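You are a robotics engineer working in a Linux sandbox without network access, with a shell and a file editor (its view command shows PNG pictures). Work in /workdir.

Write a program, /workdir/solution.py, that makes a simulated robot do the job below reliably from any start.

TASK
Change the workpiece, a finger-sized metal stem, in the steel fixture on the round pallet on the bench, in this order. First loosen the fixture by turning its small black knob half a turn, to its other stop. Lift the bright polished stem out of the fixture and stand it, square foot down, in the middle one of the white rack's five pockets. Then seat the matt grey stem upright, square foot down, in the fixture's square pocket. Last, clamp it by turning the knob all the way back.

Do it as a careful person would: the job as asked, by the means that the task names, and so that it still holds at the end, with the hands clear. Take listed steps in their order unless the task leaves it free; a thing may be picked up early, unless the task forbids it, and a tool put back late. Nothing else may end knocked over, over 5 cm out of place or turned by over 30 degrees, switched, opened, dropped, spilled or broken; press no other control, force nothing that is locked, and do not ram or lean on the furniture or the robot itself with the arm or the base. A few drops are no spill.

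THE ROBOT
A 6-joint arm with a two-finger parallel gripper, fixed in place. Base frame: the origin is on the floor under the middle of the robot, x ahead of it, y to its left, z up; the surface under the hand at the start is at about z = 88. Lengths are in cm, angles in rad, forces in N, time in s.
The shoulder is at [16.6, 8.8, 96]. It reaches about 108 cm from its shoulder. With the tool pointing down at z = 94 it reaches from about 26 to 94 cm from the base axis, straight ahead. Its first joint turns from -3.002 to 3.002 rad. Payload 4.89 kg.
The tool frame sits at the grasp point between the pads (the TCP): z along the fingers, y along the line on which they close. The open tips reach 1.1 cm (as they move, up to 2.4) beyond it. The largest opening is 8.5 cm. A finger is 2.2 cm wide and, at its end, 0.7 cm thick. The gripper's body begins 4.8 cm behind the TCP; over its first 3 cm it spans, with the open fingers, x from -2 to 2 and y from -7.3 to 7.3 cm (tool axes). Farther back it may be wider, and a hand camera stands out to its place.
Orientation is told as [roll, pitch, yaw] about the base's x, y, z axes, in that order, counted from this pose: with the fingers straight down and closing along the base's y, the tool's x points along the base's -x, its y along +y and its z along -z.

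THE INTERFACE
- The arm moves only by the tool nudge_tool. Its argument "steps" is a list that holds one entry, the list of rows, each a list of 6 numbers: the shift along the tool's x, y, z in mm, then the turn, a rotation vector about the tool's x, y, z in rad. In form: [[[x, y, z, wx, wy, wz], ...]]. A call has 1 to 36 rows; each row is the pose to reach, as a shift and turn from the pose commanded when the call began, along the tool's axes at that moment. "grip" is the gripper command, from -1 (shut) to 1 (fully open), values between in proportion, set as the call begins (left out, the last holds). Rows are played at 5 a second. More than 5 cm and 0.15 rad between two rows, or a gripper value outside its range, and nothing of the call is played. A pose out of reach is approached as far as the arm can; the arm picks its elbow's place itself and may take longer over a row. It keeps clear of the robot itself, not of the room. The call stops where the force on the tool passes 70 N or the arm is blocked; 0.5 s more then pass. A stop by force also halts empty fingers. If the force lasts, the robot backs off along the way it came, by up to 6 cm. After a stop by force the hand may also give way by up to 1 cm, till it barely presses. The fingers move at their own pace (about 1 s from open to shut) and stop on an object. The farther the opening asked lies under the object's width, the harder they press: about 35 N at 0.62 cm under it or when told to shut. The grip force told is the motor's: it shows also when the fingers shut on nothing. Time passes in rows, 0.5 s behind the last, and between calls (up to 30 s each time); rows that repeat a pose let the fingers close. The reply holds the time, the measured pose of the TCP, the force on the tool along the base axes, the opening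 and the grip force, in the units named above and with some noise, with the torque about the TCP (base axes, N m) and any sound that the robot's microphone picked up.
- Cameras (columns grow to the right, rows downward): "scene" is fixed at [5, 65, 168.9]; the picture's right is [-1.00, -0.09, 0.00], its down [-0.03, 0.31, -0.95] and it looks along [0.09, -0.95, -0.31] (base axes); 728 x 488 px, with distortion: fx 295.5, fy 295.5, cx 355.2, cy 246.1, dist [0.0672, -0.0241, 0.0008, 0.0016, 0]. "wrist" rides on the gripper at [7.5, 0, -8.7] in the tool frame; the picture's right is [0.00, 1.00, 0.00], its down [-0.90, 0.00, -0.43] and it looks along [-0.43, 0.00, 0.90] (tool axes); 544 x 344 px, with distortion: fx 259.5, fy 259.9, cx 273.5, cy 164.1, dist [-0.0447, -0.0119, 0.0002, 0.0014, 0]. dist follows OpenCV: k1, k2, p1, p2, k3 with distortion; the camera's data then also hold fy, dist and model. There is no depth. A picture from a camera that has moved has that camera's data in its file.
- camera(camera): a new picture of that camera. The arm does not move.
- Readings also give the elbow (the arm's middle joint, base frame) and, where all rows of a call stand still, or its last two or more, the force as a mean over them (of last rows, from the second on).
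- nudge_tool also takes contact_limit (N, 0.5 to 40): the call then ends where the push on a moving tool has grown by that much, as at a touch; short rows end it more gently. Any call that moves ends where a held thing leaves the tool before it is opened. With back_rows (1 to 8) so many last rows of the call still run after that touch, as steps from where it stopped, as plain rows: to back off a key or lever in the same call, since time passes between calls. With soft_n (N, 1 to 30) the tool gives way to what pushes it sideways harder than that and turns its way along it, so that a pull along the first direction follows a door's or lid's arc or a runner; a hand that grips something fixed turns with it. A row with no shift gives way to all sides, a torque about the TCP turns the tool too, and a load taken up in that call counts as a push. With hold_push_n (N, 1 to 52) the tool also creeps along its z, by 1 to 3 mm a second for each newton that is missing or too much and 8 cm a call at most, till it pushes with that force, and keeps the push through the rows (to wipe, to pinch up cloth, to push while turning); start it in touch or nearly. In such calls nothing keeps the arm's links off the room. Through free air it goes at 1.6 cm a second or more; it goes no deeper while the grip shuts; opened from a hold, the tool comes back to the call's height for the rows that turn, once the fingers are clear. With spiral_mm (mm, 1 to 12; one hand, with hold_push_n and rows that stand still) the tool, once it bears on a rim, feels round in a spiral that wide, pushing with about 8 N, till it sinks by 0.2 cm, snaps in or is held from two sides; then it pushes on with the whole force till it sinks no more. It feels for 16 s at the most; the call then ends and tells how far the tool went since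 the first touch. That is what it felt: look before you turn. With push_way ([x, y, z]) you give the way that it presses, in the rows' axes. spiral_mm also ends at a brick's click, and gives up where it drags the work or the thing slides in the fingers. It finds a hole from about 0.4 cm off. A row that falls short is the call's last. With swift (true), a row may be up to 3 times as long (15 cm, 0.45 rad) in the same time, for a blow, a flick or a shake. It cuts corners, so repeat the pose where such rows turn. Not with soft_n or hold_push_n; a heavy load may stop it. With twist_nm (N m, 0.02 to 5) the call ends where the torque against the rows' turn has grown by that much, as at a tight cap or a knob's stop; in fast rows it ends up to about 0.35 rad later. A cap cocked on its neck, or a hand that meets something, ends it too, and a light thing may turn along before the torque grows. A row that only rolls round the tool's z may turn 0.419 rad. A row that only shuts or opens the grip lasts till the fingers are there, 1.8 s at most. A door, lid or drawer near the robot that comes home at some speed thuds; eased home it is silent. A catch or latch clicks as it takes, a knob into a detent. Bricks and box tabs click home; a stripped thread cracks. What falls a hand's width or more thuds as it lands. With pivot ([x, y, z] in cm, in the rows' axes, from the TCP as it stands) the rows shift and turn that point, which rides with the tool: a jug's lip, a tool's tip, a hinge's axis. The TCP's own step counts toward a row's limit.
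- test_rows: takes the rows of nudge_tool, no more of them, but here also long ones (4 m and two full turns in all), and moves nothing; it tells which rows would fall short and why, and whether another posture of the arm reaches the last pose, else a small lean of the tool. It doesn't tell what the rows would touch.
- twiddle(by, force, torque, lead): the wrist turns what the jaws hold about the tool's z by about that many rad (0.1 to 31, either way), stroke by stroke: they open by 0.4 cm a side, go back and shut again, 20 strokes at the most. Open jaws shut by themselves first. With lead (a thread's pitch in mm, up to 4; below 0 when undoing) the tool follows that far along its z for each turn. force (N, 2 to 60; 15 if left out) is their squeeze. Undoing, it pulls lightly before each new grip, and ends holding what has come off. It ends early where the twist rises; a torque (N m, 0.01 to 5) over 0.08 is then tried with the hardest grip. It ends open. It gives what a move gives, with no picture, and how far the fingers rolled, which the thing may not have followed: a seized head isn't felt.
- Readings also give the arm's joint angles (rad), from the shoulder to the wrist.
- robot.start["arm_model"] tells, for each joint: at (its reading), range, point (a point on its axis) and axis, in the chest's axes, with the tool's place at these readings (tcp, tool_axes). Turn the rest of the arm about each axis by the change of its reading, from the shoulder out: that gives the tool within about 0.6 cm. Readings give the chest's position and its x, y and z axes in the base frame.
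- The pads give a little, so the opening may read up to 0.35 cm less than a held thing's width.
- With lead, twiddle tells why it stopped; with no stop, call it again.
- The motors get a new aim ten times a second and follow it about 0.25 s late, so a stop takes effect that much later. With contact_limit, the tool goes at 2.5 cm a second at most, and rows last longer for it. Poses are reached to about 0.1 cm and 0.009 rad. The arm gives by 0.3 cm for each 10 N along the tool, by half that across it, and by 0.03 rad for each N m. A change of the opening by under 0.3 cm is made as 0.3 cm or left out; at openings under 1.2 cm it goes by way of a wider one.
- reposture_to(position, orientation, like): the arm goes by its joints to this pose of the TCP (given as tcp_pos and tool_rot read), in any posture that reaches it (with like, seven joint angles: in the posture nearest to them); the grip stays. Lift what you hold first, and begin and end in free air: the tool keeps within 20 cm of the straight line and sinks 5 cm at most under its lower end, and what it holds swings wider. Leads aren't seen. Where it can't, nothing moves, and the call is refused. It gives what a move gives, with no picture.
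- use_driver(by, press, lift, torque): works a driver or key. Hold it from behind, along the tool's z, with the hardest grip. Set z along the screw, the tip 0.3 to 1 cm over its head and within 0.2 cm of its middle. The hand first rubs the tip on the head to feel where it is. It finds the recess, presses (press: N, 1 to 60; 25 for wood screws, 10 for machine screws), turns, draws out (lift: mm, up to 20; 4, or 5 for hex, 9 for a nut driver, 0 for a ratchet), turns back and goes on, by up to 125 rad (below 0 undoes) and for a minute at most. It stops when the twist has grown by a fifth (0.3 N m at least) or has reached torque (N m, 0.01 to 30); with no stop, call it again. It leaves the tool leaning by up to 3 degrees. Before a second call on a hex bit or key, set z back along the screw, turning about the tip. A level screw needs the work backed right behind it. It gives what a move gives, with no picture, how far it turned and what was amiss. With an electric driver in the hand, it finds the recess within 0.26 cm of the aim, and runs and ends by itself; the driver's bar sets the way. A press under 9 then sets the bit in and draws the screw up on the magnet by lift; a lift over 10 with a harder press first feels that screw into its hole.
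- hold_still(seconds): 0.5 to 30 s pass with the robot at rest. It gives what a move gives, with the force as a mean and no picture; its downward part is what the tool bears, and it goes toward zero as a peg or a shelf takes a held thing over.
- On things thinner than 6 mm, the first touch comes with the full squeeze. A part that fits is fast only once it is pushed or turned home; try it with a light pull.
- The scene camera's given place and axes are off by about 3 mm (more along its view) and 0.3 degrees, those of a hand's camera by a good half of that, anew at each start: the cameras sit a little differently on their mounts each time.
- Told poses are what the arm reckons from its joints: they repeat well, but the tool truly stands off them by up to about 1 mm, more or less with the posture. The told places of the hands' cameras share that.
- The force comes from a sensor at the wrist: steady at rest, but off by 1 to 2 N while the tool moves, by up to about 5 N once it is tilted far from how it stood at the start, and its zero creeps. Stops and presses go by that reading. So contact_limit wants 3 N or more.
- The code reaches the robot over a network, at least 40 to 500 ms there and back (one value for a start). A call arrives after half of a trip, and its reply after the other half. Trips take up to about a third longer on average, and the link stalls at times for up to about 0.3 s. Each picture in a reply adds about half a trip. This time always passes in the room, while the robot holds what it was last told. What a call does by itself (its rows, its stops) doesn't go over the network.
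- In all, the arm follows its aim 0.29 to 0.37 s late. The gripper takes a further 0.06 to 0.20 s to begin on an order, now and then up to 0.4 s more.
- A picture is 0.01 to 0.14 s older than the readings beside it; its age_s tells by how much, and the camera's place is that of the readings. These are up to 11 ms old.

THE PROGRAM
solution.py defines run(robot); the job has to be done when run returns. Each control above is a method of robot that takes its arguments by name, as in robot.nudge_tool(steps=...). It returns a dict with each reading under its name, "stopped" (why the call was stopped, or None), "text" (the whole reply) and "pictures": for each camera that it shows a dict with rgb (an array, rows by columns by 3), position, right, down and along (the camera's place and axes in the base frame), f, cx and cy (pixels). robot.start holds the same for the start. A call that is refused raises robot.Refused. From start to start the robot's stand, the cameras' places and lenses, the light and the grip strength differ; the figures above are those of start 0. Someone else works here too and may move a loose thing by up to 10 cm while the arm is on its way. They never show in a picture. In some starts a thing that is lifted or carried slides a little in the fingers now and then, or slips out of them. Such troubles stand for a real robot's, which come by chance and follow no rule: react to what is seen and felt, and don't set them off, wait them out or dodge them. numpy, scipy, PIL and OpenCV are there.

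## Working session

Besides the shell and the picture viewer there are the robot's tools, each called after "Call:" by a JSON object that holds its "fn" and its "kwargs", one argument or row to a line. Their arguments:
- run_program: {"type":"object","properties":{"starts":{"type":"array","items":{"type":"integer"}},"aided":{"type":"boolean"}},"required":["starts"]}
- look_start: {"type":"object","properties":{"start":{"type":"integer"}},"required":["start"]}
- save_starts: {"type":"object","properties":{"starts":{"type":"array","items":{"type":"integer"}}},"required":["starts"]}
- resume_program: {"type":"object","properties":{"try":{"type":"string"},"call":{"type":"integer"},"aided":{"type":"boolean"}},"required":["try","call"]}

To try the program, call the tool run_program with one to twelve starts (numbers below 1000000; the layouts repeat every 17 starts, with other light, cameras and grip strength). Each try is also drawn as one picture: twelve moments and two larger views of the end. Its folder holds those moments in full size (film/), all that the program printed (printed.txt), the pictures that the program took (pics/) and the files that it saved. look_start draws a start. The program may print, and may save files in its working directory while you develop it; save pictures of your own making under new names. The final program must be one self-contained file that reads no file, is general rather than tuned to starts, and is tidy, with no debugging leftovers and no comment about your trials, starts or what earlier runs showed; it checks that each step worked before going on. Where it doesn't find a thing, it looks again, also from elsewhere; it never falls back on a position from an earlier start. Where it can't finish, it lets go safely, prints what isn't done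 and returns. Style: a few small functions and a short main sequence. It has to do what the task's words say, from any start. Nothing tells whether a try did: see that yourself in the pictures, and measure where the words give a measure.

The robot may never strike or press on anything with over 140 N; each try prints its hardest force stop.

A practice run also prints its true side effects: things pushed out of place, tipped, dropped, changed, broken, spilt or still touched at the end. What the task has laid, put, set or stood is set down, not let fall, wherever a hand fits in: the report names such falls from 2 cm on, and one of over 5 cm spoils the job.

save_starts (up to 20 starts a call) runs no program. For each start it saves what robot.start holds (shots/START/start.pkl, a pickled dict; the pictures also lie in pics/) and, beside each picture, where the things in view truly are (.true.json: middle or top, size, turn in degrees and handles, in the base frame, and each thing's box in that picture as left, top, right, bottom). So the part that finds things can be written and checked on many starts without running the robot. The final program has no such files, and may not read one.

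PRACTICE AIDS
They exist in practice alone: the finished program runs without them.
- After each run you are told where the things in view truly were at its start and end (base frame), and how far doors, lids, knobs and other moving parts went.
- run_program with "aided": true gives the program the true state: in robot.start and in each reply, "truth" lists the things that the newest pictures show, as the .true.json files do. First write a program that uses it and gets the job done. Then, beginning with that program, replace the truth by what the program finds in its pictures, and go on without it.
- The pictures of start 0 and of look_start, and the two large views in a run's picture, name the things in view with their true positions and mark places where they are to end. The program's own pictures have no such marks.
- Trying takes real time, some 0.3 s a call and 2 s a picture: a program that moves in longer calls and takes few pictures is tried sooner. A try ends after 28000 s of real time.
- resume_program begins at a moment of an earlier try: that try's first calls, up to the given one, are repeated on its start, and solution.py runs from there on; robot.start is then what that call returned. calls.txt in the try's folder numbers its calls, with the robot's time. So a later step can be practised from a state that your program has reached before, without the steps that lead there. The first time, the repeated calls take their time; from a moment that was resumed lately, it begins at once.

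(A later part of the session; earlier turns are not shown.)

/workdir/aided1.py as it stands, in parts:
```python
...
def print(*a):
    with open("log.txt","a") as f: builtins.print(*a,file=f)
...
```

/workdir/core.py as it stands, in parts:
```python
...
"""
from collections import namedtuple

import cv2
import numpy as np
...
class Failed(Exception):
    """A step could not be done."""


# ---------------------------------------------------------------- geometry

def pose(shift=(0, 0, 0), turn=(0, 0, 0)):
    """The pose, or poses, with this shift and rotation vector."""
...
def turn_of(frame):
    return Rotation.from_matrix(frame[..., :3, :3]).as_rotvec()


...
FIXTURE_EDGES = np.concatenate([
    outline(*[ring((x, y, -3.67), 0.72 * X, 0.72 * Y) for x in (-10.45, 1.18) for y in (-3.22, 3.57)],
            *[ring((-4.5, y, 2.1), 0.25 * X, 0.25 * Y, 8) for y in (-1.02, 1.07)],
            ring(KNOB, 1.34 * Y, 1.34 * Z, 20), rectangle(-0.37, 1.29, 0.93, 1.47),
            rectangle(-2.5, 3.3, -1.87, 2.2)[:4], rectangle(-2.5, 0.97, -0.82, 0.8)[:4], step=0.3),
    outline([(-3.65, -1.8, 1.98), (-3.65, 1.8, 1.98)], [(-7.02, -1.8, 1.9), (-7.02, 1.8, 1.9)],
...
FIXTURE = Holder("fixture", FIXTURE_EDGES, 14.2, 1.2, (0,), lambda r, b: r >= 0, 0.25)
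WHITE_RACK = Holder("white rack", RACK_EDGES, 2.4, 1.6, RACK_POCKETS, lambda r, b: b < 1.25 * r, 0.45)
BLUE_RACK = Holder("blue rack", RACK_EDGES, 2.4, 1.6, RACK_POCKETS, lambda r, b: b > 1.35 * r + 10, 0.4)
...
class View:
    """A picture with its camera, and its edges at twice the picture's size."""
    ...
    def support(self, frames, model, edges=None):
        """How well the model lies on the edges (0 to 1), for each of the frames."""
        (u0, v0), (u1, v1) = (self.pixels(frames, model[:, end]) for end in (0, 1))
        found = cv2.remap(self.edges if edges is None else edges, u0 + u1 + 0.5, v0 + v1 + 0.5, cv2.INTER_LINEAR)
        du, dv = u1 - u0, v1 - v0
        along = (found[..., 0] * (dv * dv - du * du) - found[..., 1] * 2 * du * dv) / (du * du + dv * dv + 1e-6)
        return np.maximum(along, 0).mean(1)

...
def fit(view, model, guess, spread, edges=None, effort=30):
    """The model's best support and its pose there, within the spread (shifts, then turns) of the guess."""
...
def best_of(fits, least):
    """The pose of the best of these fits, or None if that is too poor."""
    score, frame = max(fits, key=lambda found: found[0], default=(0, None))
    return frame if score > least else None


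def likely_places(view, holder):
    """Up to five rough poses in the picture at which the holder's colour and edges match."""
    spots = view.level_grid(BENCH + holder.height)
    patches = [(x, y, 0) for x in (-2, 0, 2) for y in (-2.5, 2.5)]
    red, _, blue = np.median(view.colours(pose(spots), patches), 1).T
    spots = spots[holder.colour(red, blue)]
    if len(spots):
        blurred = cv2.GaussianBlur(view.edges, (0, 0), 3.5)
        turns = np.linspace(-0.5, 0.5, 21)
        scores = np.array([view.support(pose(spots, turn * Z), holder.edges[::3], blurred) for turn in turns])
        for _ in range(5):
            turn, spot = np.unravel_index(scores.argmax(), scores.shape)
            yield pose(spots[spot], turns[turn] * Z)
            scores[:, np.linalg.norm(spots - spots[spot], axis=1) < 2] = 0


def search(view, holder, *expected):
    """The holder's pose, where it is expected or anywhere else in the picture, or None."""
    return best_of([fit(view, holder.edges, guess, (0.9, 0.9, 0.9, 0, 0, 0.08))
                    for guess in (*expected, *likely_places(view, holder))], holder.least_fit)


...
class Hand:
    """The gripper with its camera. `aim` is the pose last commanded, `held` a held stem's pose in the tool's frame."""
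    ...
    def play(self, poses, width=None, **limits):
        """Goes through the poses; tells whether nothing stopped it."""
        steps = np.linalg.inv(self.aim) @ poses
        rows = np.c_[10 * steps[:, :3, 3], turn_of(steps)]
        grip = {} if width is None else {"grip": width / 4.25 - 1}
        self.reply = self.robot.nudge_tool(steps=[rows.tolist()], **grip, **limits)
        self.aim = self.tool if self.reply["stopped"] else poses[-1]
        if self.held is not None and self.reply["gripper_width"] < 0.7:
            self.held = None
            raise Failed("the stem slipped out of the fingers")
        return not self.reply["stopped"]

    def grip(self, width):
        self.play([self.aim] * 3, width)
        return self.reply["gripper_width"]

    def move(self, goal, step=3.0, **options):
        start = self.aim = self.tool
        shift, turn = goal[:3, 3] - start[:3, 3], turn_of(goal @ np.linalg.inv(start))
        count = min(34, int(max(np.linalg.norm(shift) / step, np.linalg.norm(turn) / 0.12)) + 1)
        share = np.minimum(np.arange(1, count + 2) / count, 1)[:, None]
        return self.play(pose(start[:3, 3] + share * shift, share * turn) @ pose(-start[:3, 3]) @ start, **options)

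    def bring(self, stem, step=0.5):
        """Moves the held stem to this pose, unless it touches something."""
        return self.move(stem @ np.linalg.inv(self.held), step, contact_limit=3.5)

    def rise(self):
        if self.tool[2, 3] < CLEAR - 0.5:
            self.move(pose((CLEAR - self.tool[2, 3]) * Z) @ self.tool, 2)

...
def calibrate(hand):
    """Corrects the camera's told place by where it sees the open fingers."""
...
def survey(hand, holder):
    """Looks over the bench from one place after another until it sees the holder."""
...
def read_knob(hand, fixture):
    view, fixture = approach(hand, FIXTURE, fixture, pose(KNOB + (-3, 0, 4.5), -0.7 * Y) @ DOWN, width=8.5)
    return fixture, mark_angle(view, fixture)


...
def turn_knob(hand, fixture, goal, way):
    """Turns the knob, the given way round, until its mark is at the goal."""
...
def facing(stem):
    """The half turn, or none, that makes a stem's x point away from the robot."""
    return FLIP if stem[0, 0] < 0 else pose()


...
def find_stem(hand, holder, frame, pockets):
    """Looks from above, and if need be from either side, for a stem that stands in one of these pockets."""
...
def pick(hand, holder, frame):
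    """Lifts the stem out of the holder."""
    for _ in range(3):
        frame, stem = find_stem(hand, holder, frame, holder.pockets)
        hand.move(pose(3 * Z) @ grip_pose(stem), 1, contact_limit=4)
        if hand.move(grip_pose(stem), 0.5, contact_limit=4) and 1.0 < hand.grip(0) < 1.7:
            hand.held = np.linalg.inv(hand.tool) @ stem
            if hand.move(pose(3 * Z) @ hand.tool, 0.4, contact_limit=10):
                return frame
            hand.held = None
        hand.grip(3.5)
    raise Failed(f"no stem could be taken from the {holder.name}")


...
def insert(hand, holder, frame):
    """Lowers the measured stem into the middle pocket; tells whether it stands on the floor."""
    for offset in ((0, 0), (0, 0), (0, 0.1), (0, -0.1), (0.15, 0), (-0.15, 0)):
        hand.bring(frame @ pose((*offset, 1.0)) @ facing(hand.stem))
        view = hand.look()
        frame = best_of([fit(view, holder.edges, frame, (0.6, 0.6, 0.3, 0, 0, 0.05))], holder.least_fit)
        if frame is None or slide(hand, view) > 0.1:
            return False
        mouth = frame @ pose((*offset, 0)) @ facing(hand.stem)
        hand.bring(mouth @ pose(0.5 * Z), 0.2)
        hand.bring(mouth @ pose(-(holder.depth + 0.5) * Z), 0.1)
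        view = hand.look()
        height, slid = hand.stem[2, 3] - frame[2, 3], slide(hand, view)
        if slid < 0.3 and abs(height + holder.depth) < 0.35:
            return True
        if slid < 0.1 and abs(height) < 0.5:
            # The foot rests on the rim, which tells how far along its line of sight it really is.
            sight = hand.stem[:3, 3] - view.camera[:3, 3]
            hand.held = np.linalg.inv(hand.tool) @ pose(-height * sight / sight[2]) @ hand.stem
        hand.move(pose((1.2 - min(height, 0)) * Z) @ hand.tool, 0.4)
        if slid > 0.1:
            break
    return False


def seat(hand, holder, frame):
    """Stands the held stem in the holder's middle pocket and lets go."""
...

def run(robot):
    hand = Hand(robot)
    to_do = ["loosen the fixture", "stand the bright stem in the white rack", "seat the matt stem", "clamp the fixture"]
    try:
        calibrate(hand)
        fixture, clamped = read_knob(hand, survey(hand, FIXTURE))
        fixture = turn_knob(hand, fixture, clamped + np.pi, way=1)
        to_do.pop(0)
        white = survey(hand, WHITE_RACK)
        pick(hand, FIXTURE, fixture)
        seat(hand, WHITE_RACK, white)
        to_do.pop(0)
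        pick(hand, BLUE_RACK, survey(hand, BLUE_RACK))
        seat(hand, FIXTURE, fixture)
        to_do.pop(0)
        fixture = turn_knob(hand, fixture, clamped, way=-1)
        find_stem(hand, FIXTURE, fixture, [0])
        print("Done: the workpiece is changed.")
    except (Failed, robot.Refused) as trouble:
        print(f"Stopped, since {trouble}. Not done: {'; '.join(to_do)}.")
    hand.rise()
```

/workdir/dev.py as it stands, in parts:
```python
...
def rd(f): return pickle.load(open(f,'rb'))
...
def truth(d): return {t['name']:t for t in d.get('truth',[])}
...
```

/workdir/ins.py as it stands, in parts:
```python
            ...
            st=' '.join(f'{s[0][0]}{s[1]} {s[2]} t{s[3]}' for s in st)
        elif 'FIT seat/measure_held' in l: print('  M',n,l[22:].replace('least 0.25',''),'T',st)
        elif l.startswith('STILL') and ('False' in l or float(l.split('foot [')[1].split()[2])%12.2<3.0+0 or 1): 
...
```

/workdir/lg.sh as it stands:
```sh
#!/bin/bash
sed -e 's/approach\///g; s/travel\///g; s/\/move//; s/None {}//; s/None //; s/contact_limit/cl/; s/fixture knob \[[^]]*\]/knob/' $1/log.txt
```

```bash
cd /workdir; sed -i 's/^FOOT = .*/FOOT = np.array([[(-0.85, -0.66, 0), (0.85, 0.66, 0.45)], [(-0.42, -0.67, 0.45), (0.42, 0.43, 1.2)]])/' core.py; ./lg.sh runs/014_start24 | head -32 | grep -E "FIT|LOOK|MARK" | cut -c1-140; for d in runs/01[34]_*; do grep "FIT.*read_knob.*search" $d/log.txt | head -1 | sed 's/.*search//'; grep "FIT survey/search" $d/log.txt | head -1 | sed 's/.*search//' ; done | paste - - | sed 's/least 0.25//g; s/flip0//g; s/  */ /g'
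```

```text
LOOK 1 c 2 calibrate | knob   -0.0 | bright stem [89.2, 1.7, 104.9] 90.0 0  | matt stem [68.4, -0.1, 92.6] -90.0 0 
LOOK 2 c 4 calibrate | knob   -0.0 | bright stem [89.2, 1.7, 104.9] 90.0 0  | matt stem [68.4, -0.1, 92.6] -90.0 0 
  FIT calibrate [0.68] least 0.4 [  74.94    0.01  124.22 -180.      0.03    0.18] flip1
LOOK 3 c 6 survey | knob   -0.0 | bright stem [89.2, 1.7, 104.9] 90.0 0  | matt stem [68.4, -0.1, 92.6] -90.0 0 
  FIT survey/search [0.25 0.22 0.21] least 0.25 [ 86.64   1.38 101.94   0.     0.    -0.2 ] flip0
LOOK 4 c 9 read_knob/approach | knob   -0.0 | bright stem [89.2, 1.7, 104.9] 90.0 0  | matt stem [68.4, -0.1, 92.6] -90.0 0 
  FIT read_knob/search [0.19 0.17 0.16] least 0.25 
LOOK 5 c 12 read_knob/survey | knob   -0.0 | bright stem [89.2, 1.7, 104.9] 90.0 0  | matt stem [68.4, -0.1, 92.6] -90.0 0 
  FIT read_knob/survey/search [0.5  0.23 0.22] least 0.25 [ 88.95   1.34 102.06   0.     0.    -0.32] flip0
LOOK 6 c 15 read_knob/approach | knob   -0.0 | bright stem [89.2, 1.7, 104.9] 90.0 0  | matt stem [68.4, -0.1, 92.6] -90.0 0 
  FIT read_knob/search [0.35 0.16 0.15] least 0.25 [ 88.96   1.45 102.12   0.     0.    -0.47] flip0
  MARK -0.2
LOOK 7 c 19 turn_knob/read_knob/approach | knob   -0.0 | bright stem [89.2, 1.7, 104.9] 90.0 0  | matt stem [68.4, -0.1, 92.6] -90.0 0 
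  FIT turn_knob/read_knob/search [0.41 0.16 0.16] least 0.25 [ 89.     1.45 102.11   0.     0.    -0.49] flip0
  MARK -0.0
 [0.4 0.16 0.16] [ 89.02 1.53 102.18 0. 0. -0.3 ] 	 [0.51 0.23 0.21] [ 89.03 1.49 102.13 0. 0. -0.12] 
 [0.37 0.16 0.15] [ 89.06 6.51 102.28 0. 0. -0.23] 	 [0.47 0.25 0.2 ] [ 89.18 6.57 102.11 0. 0. -0.13] 
 [0.42 0.17 0.16] [ 89.11 6.68 102.19 0. 0. 0.07] 	 [0.48 0.27 0.2 ] [ 89.13 6.64 102.11 0. 0. -0.02] 
 [0.39 0.16 0.15] [ 88.99 6.58 102.31 0. 0. -0.07] 	 [0.5 0.2 0.19] [ 89.18 6.57 102.14 0. 0. -0.17] 
 [0.37 0.16 0.15] [ 89.12 6.48 102.3 0. 0. -0.38] 	 [0.48 0.27 0.26] [ 89.2 6.45 102.05 0. 0. -0.2 ] 
 [0.38 0.16 0.16] [ 89.06 11.63 102.3 0. 0. -0.01] 	 [0.42 0.23 0.2 ] [ 89.17 11.65 102.14 0. 0. 0.1 ] 
 [0.4 0.16 0.16] [ 89.06 1.54 102.13 0. 0. -0.08] 	 [0.54 0.32 0.25] [ 89.05 1.54 102.04 0. 0. 0.04] 
 [0.36 0.16 0.16] [ 89.07 6.59 102.16 0. 0. -0.29] 	 [0.48 0.27 0.18] [ 89.1 6.52 102.01 0. 0. -0.2 ] 
 [0.39 0.17 0.15] [ 89.13 6.48 102.31 0. 0. -0.32] 	 [0.47 0.27 0.25] [ 89.21 6.42 102.06 0. 0. -0.28] 
 [0.37 0.16 0.15] [ 89.06 6.59 102.16 0. 0. -0.21] 	 [0.48 0.26 0.23] [ 89.1 6.52 102.01 0. 0. -0.27] 
 [0.38 0.15 0.15] [ 89.03 11.68 102.31 0. 0. 0.02] 	 [0.43 0.26 0.19] [ 89.17 11.68 102.06 0. 0. -0.05] 
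 [0.34 0.15 0.15] [ 89.04 1.61 102.17 0. 0. 0.05] 	 [0.51 0.22 0.21] [ 89.09 1.57 102.07 0. 0. 0.14] 
 [0.35 0.15 0.15] [ 89.12 6.53 102.22 0. 0. -0.16] 	 [0.47 0.2 0.19] [ 89.12 6.48 101.91 0. 0. -0.07] 
 [0.36 0.17 0.17] [ 89.13 11.62 102.16 0. 0. 0.05] 	 [0.39 0.25 0.21] [ 89.2 11.66 102.06 0. 0. -0.1 ] 
 [0.19 0.17 0.16] None 	 [0.25 0.22 0.21] [ 86.64 1.38 101.94 0. 0. -0.2 ] 
 [0.37 0.18 0.16] [ 89.05 6.58 102.23 0. 0. -0.19] 	 [0.49 0.3 0.29] [ 89.08 6.54 102.11 0. 0. -0.05] 
 [0.37 0.16 0.15] [ 89.07 11.47 102.1 0. 0. -0.05] 	 [0.44 0.27 0.18] [ 89.11 11.48 101.96 0. 0. -0.06] 
 [0.39 0.17 0.15] [ 89.04 1.56 102.22 0. 0. -0.16] 	 [0.51 0.3 0.21] [ 89.04 1.48 101.99 0. 0. -0.03] 
 [0.37 0.19 0.16] [ 89.08 6.63 102.29 0. 0. -0.2 ] 	 [0.46 0.27 0.21] [ 89.27 6.6 101.91 0. 0. 0. ] 
 [0.36 0.17 0.15] [ 89.12 1.46 102.17 0. 0. -0.34] 	 [0.48 0.26 0.21] [ 89.15 1.41 102.1 0. 0. -0.18] 
```

```bash
cd /workdir; cat > sc.py <<'E'
import re,sys,collections,numpy as np
S=collections.defaultdict(list)
for d in sys.argv[1:]:
    for l in open(d+'/log.txt'):
        m=re.match(r'\s+FIT (\S+) \[([^]]*)\] least (\S+) (.*)',l)
        if m:
            sc=[float(x) for x in m[2].split()]; ok='None' not in m[4]
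            x=float(m[4].strip('[').split()[0]) if ok else 0
            S[(m[1].replace('approach/',''),m[3],'fix' if x>80 else 'blue' if x>64 else 'white' if ok else 'none')].append(sc[0])
for k,v in sorted(S.items()): print(k,len(v),np.sort(v)[:4],np.median(v),max(v))
E
python sc.py runs/01[34]_*; cat > rank.py <<'E'
from dev import *
import core
for d in sorted(glob.glob('runs/01[34]_*')):
    out=[]
    for n in (1,2,3):
        r=rd(f'{d}/v0{n}.pkl'); v=View(r['pictures']['wrist'],rd(f'{d}/v03.pkl')['mount']); y=truth(r)['fixture pocket']['top'][1]
        c=list(likely_places(v,FIXTURE)); ds=[np.linalg.norm(T[:2,3]-(89.04,y)) for T in c]; k=int(np.argmin(ds))
        out.append(f'{k} {ds[k]:.1f} {np.degrees(turn_of(c[k])[2]):.0f} {fit(v,FIXTURE_EDGES,c[k],(.9,.9,.9,0,0,.08))[0]:.2f}')
    print(d,out)
E
python rank.py
```

```text
('calibrate', '0.4', 'blue') 20 [0.61 0.62 0.64 0.66] 0.68 0.7
('find_stem/search', '0.25', 'fix') 12 [0.39 0.4  0.41 0.42] 0.42 0.46
('find_stem/standing_stem', '0.23', 'fix') 12 [0.33 0.36 0.36 0.36] 0.375 0.41
('pick/find_stem/search', '0.25', 'fix') 12 [0.4  0.41 0.41 0.41] 0.42 0.45
('pick/find_stem/search', '0.4', 'blue') 12 [0.73 0.73 0.78 0.79] 0.805 0.83
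('pick/find_stem/standing_stem', '0.23', 'blue') 12 [0.39 0.42 0.43 0.44] 0.46 0.49
('pick/find_stem/standing_stem', '0.23', 'fix') 12 [0.31 0.31 0.32 0.32] 0.33 0.39
('pick/search', '0.25', 'fix') 8 [0.41 0.41 0.42 0.43] 0.43 0.44
('pick/search', '0.4', 'blue') 8 [0.75 0.78 0.8  0.8 ] 0.805 0.82
('pick/standing_stem', '0.23', 'blue') 8 [0.42 0.43 0.43 0.46] 0.46499999999999997 0.49
('pick/standing_stem', '0.23', 'fix') 8 [0.28 0.31 0.31 0.31] 0.31 0.34
('read_knob/search', '0.25', 'fix') 20 [0.34 0.35 0.35 0.36] 0.37 0.42
('read_knob/search', '0.25', 'none') 1 [0.19] 0.19 0.19
('read_knob/survey/search', '0.25', 'fix') 1 [0.5] 0.5 0.5
('seat/find_stem/search', '0.25', 'fix') 12 [0.4  0.4  0.41 0.41] 0.425 0.46
('seat/find_stem/search', '0.45', 'white') 12 [0.79 0.82 0.84 0.84] 0.85 0.88
('seat/find_stem/standing_stem', '0.23', 'fix') 12 [0.35 0.36 0.36 0.37] 0.37 0.44
('seat/find_stem/standing_stem', '0.23', 'white') 12 [0.32 0.35 0.36 0.36] 0.38 0.41
('seat/insert', '0.25', 'fix') 33 [0.4  0.4  0.41 0.41] 0.43 0.46
('seat/insert', '0.45', 'white') 28 [0.78 0.78 0.79 0.79] 0.81 0.84
('seat/measure_held', '0.25', 'fix') 23 [0.36 0.36 0.37 0.38] 0.41 0.44
('seat/measure_held', '0.25', 'white') 26 [0.43 0.43 0.43 0.43] 0.445 0.52
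('seat/search', '0.25', 'fix') 31 [0.36 0.36 0.38 0.38] 0.4 0.44
('seat/search', '0.45', 'white') 34 [0.84 0.84 0.85 0.85] 0.865 0.89
('seat/standing_stem', '0.23', 'fix') 8 [0.36 0.37 0.37 0.38] 0.38 0.41
('seat/standing_stem', '0.23', 'white') 8 [0.35 0.36 0.38 0.38] 0.38 0.4
('survey/search', '0.25', 'fix') 20 [0.25 0.39 0.42 0.43] 0.48 0.54
('survey/search', '0.4', 'blue') 20 [0.63 0.64 0.65 0.69] 0.705 0.73
('survey/search', '0.45', 'none') 34 [0.23 0.23 0.23 0.24] 0.275 0.3
('survey/search', '0.45', 'white') 20 [0.76 0.8  0.82 0.83] 0.84 0.86
('turn_knob/read_knob/search', '0.25', 'fix') 85 [0.33 0.33 0.35 0.35] 0.39 0.42
runs/013_start12 ['0 0.6 -3 0.41', '0 0.2 0 0.50', '0 0.0 0 0.51']
runs/013_start13 ['0 0.3 0 0.37', '0 0.2 0 0.47', '0 0.2 0 0.47']
runs/013_start14 ['0 0.5 0 0.42', '0 0.3 -3 0.48', '0 0.3 3 0.48']
runs/013_start15 ['0 0.3 0 0.43', '0 0.2 0 0.48', '0 0.3 0 0.50']
runs/013_start16 ['0 0.1 0 0.41', '0 0.2 0 0.49', '0 0.1 3 0.48']
runs/013_start17 ['1 0.4 0 0.33', '0 0.2 0 0.39', '0 0.2 0 0.42']
runs/013_start18 ['1 0.5 3 0.40', '0 0.1 0 0.53', '0 0.3 0 0.54']
runs/013_start19 ['0 0.2 0 0.39', '0 0.2 3 0.48', '0 0.3 0 0.48']
runs/014_start16 ['0 0.1 0 0.40', '0 0.2 0 0.49', '0 0.1 0 0.47']
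runs/014_start19 ['0 0.2 0 0.40', '0 0.2 0 0.47', '0 0.4 -3 0.48']
runs/014_start20 ['2 0.2 0 0.34', '0 0.3 0 0.43', '0 0.3 0 0.43']
runs/014_start21 ['0 0.3 0 0.41', '0 0.3 0 0.51', '0 0.3 0 0.51']
runs/014_start22 ['0 0.2 0 0.38', '0 0.0 0 0.48', '0 0.4 0 0.47']
runs/014_start23 ['0 0.1 0 0.31', '0 0.1 0 0.38', '0 0.0 0 0.39']
runs/014_start24 ['0 0.6 -3 0.44', '0 0.3 0 0.52', '0 1.8 -9 0.21']
runs/014_start25 ['0 0.3 0 0.39', '0 0.2 0 0.49', '0 0.0 0 0.49']
runs/014_start26 ['0 4.1 3 0.14', '0 0.5 -3 0.41', '0 0.3 0 0.44']
runs/014_start27 ['2 0.8 -3 0.41', '0 0.1 0 0.52', '0 0.1 0 0.51']
runs/014_start28 ['0 0.4 0 0.41', '0 0.2 0 0.49', '0 0.1 0 0.46']
runs/014_start29 ['0 0.0 0 0.40', '0 0.4 0 0.49', '0 0.4 0 0.48']
```

```bash
cd /workdir; python - <<'E'
s=open('core.py').read()
a=s.index('    spots = spots[holder.colour(red, blue)]'); b=s.index('def search(')
s=s[:a]+'''    spots = spots[holder.colour(red, blue)]
    if len(spots):
        blurred = cv2.GaussianBlur(view.edges, (0, 0), 3.5)
        frames = pose(spots, np.linspace(-0.5, 0.5, 21)[:, None, None] * Z)
        scores = np.array([view.support(row, holder.edges[::3], blurred) for row in frames])
        frames = frames.reshape(-1, 4, 4)[np.argsort(-scores.ravel())[:2000]]
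        frames = frames[np.argsort(-view.support(frames, holder.edges, blurred))]
        for _ in range(5):
            yield from frames[:1]
            frames = frames[np.linalg.norm(frames[:, :3, 3] - frames[:1, :3, 3], axis=1) > 1.2]


'''+s[b:]
open('core.py','w').write(s)
E
python - <<'E'
from dev import *
print(pose(np.zeros((5,3)), np.linspace(-0.5, 0.5, 21)[:, None, None] * Z).shape)
E
time python rank.py
```

```text
Traceback (most recent call last):
  File "<stdin>", line 2, in <module>
  File "/workdir/core.py", line 29, in pose
    result[..., :3, :3] = Rotation.from_rotvec(turn.copy()).as_matrix()
                          ~~~~~~~~~~~~~~~~~~~~^^^^^^^^^^^^^
  File "scipy/spatial/transform/_rotation.pyx", line 1280, in scipy.spatial.transform._rotation.Rotation.from_rotvec
ValueError: Expected `rot_vec` to have shape (3,) or (N, 3), got (21, 5, 3)
Traceback (most recent call last):
  File "/workdir/rank.py", line 7, in <module>
    c=list(likely_places(v,FIXTURE)); ds=[np.linalg.norm(T[:2,3]-(89.04,y)) for T in c]; k=int(np.argmin(ds))
  File "/workdir/core.py", line 205, in likely_places
    frames = pose(spots, np.linspace(-0.5, 0.5, 21)[:, None, None] * Z)
  File "/workdir/core.py", line 29, in pose
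    result[..., :3, :3] = Rotation.from_rotvec(turn.copy()).as_matrix()
                          ~~~~~~~~~~~~~~~~~~~~^^^^^^^^^^^^^
  File "scipy/spatial/transform/_rotation.pyx", line 1280, in scipy.spatial.transform._rotation.Rotation.from_rotvec
ValueError: Expected `rot_vec` to have shape (3,) or (N, 3), got (21, 11696, 3)

real	0m0.472s
user	0m0.577s
sys	0m0.071s
```

```bash
cd /workdir; python - <<'E'
s=open('core.py').read()
s=s.replace("frames = pose(spots, np.linspace(-0.5, 0.5, 21)[:, None, None] * Z)","frames = np.array([pose(spots, turn * Z) for turn in np.linspace(-0.5, 0.5, 21)])")
open('core.py','w').write(s)
E
time python rank.py | awk '{$1="";print}' | paste - - 
```

```text
 ['0 0.6 -3 0.41', '0 0.2 0 0.50', '0 0.0 0 0.51']	 ['0 0.3 0 0.37', '0 0.2 0 0.47', '0 0.2 0 0.47']
 ['0 0.5 0 0.42', '0 0.3 -3 0.48', '0 0.3 3 0.48']	 ['0 0.3 0 0.43', '0 0.2 0 0.48', '0 0.3 0 0.50']
 ['0 0.1 0 0.41', '0 0.2 0 0.49', '0 0.1 0 0.48']	 ['0 0.4 0 0.33', '0 0.2 0 0.39', '0 0.2 0 0.42']
 ['2 0.5 3 0.40', '0 0.1 0 0.53', '0 0.4 0 0.53']	 ['0 0.2 0 0.39', '0 0.4 -3 0.48', '0 0.3 0 0.48']
 ['0 0.1 0 0.40', '0 0.2 0 0.49', '0 0.1 0 0.47']	 ['0 0.2 0 0.40', '0 0.2 0 0.47', '0 0.4 -3 0.48']
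 ['0 0.2 0 0.34', '0 0.3 0 0.43', '0 0.3 0 0.43']	 ['0 0.3 0 0.41', '0 0.3 0 0.51', '0 0.3 0 0.51']
 ['0 0.2 0 0.38', '0 0.0 0 0.48', '0 0.4 0 0.47']	 ['0 0.1 0 0.31', '0 0.1 0 0.38', '0 0.0 0 0.39']
 ['0 0.6 -3 0.44', '0 0.3 0 0.52', '1 0.1 0 0.53']	 ['0 0.3 0 0.39', '0 0.2 0 0.49', '0 0.0 0 0.49']
 ['2 5.7 14 0.16', '0 0.5 -3 0.41', '0 0.3 0 0.44']	 ['1 0.6 -3 0.42', '0 0.1 0 0.52', '0 0.1 0 0.51']
 ['0 0.4 0 0.41', '0 0.2 0 0.49', '0 0.1 0 0.46']	 ['0 0.0 0 0.40', '0 0.4 0 0.49', '0 0.4 0 0.48']
real	1m59.086s
user	2m7.088s
sys	0m2.407s
```

```bash
cd /workdir; python - <<'E'
s=open('core.py').read()
def rep(a,b):
    global s
    assert s.count(a)==1,a
    s=s.replace(a,b)
rep('''from collections import namedtuple
''','''from collections import namedtuple
from contextlib import suppress
''')
rep('''    """A step could not be done."""
''','''    """A step could not be done."""


class Slipped(Failed):
    """The held stem has left the fingers."""
''')
rep('''raise Failed("the stem slipped out of the fingers")''','''raise Slipped("the stem slipped out of the fingers")''')
rep('''    def move(self, goal''','''    def let_go(self):
        self.held = None
        self.grip(3.5)

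    def move(self, goal''')
rep('''                return frame
            hand.held = None
        hand.grip(3.5)
''','''                return
        hand.let_go()
''')
rep('''            hand.held = None
            hand.grip(3.5)
            return find_stem(hand, holder, frame, [0])[0]
''','''            hand.let_go()
            return find_stem(hand, holder, frame, [0])[0]
''')
rep('''((0, 0), (0, 0), (0, 0.1), (0, -0.1), (0.15, 0), (-0.15, 0))''','''((0, 0), (0.05, 0), (0.05, -0.08), (0.05, 0.08), (0.15, 0), (-0.1, 0))''')
a=s.index('def run(robot):')
s=s[:a]+'''def transfer(hand, source, source_frame, target, target_frame):
    """Takes the stem from one holder to the other. If it slips out, it is looked for in both."""
    for _ in range(3):
        try:
            pick(hand, source, source_frame)
            return seat(hand, target, target_frame)
        except Slipped as trouble:
            print(f"Looking for it, since {trouble}.")
        with suppress(Failed):
            return find_stem(hand, target, target_frame, [0])[0]
    raise Failed("the stem keeps slipping out of the fingers")


def set_aside(hand, rack):
    """Stands the held stem on the rack's top, between two pockets, and lets go."""
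    spot = rack @ pose(7.5 * Y) @ facing(hand.stem)
    hand.rise()
    for height, step in ((17, 3), (3, 1), (-3, 0.2)):
        hand.bring(spot @ pose(height * Z), step)
    hand.let_go()


def run(robot):
    hand = Hand(robot)
    to_do = ["loosen the fixture", "stand the bright stem in the white rack", "seat the matt stem", "clamp the fixture"]
    try:
        calibrate(hand)
        fixture, clamped = read_knob(hand, survey(hand, FIXTURE))
        fixture = turn_knob(hand, fixture, clamped + np.pi, way=1)
        to_do.pop(0)
        white = survey(hand, WHITE_RACK)
        white = transfer(hand, FIXTURE, fixture, WHITE_RACK, white)
        to_do.pop(0)
        fixture = transfer(hand, BLUE_RACK, survey(hand, BLUE_RACK), FIXTURE, fixture)
        to_do.pop(0)
        fixture = turn_knob(hand, fixture, clamped, way=-1)
        find_stem(hand, FIXTURE, fixture, [0])
        print("Done: the workpiece is changed.")
    except (Failed, robot.Refused) as trouble:
        print(f"Stopped, since {trouble}. Not done: {'; '.join(to_do)}.")
        if hand.held is not None:
            with suppress(Failed, robot.Refused):
                set_aside(hand, white)
    hand.rise()
'''
open('core.py','w').write(s)
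E
cat core.py debug.py > solution.py; python -c "import solution"
```

```text
(no output)
```

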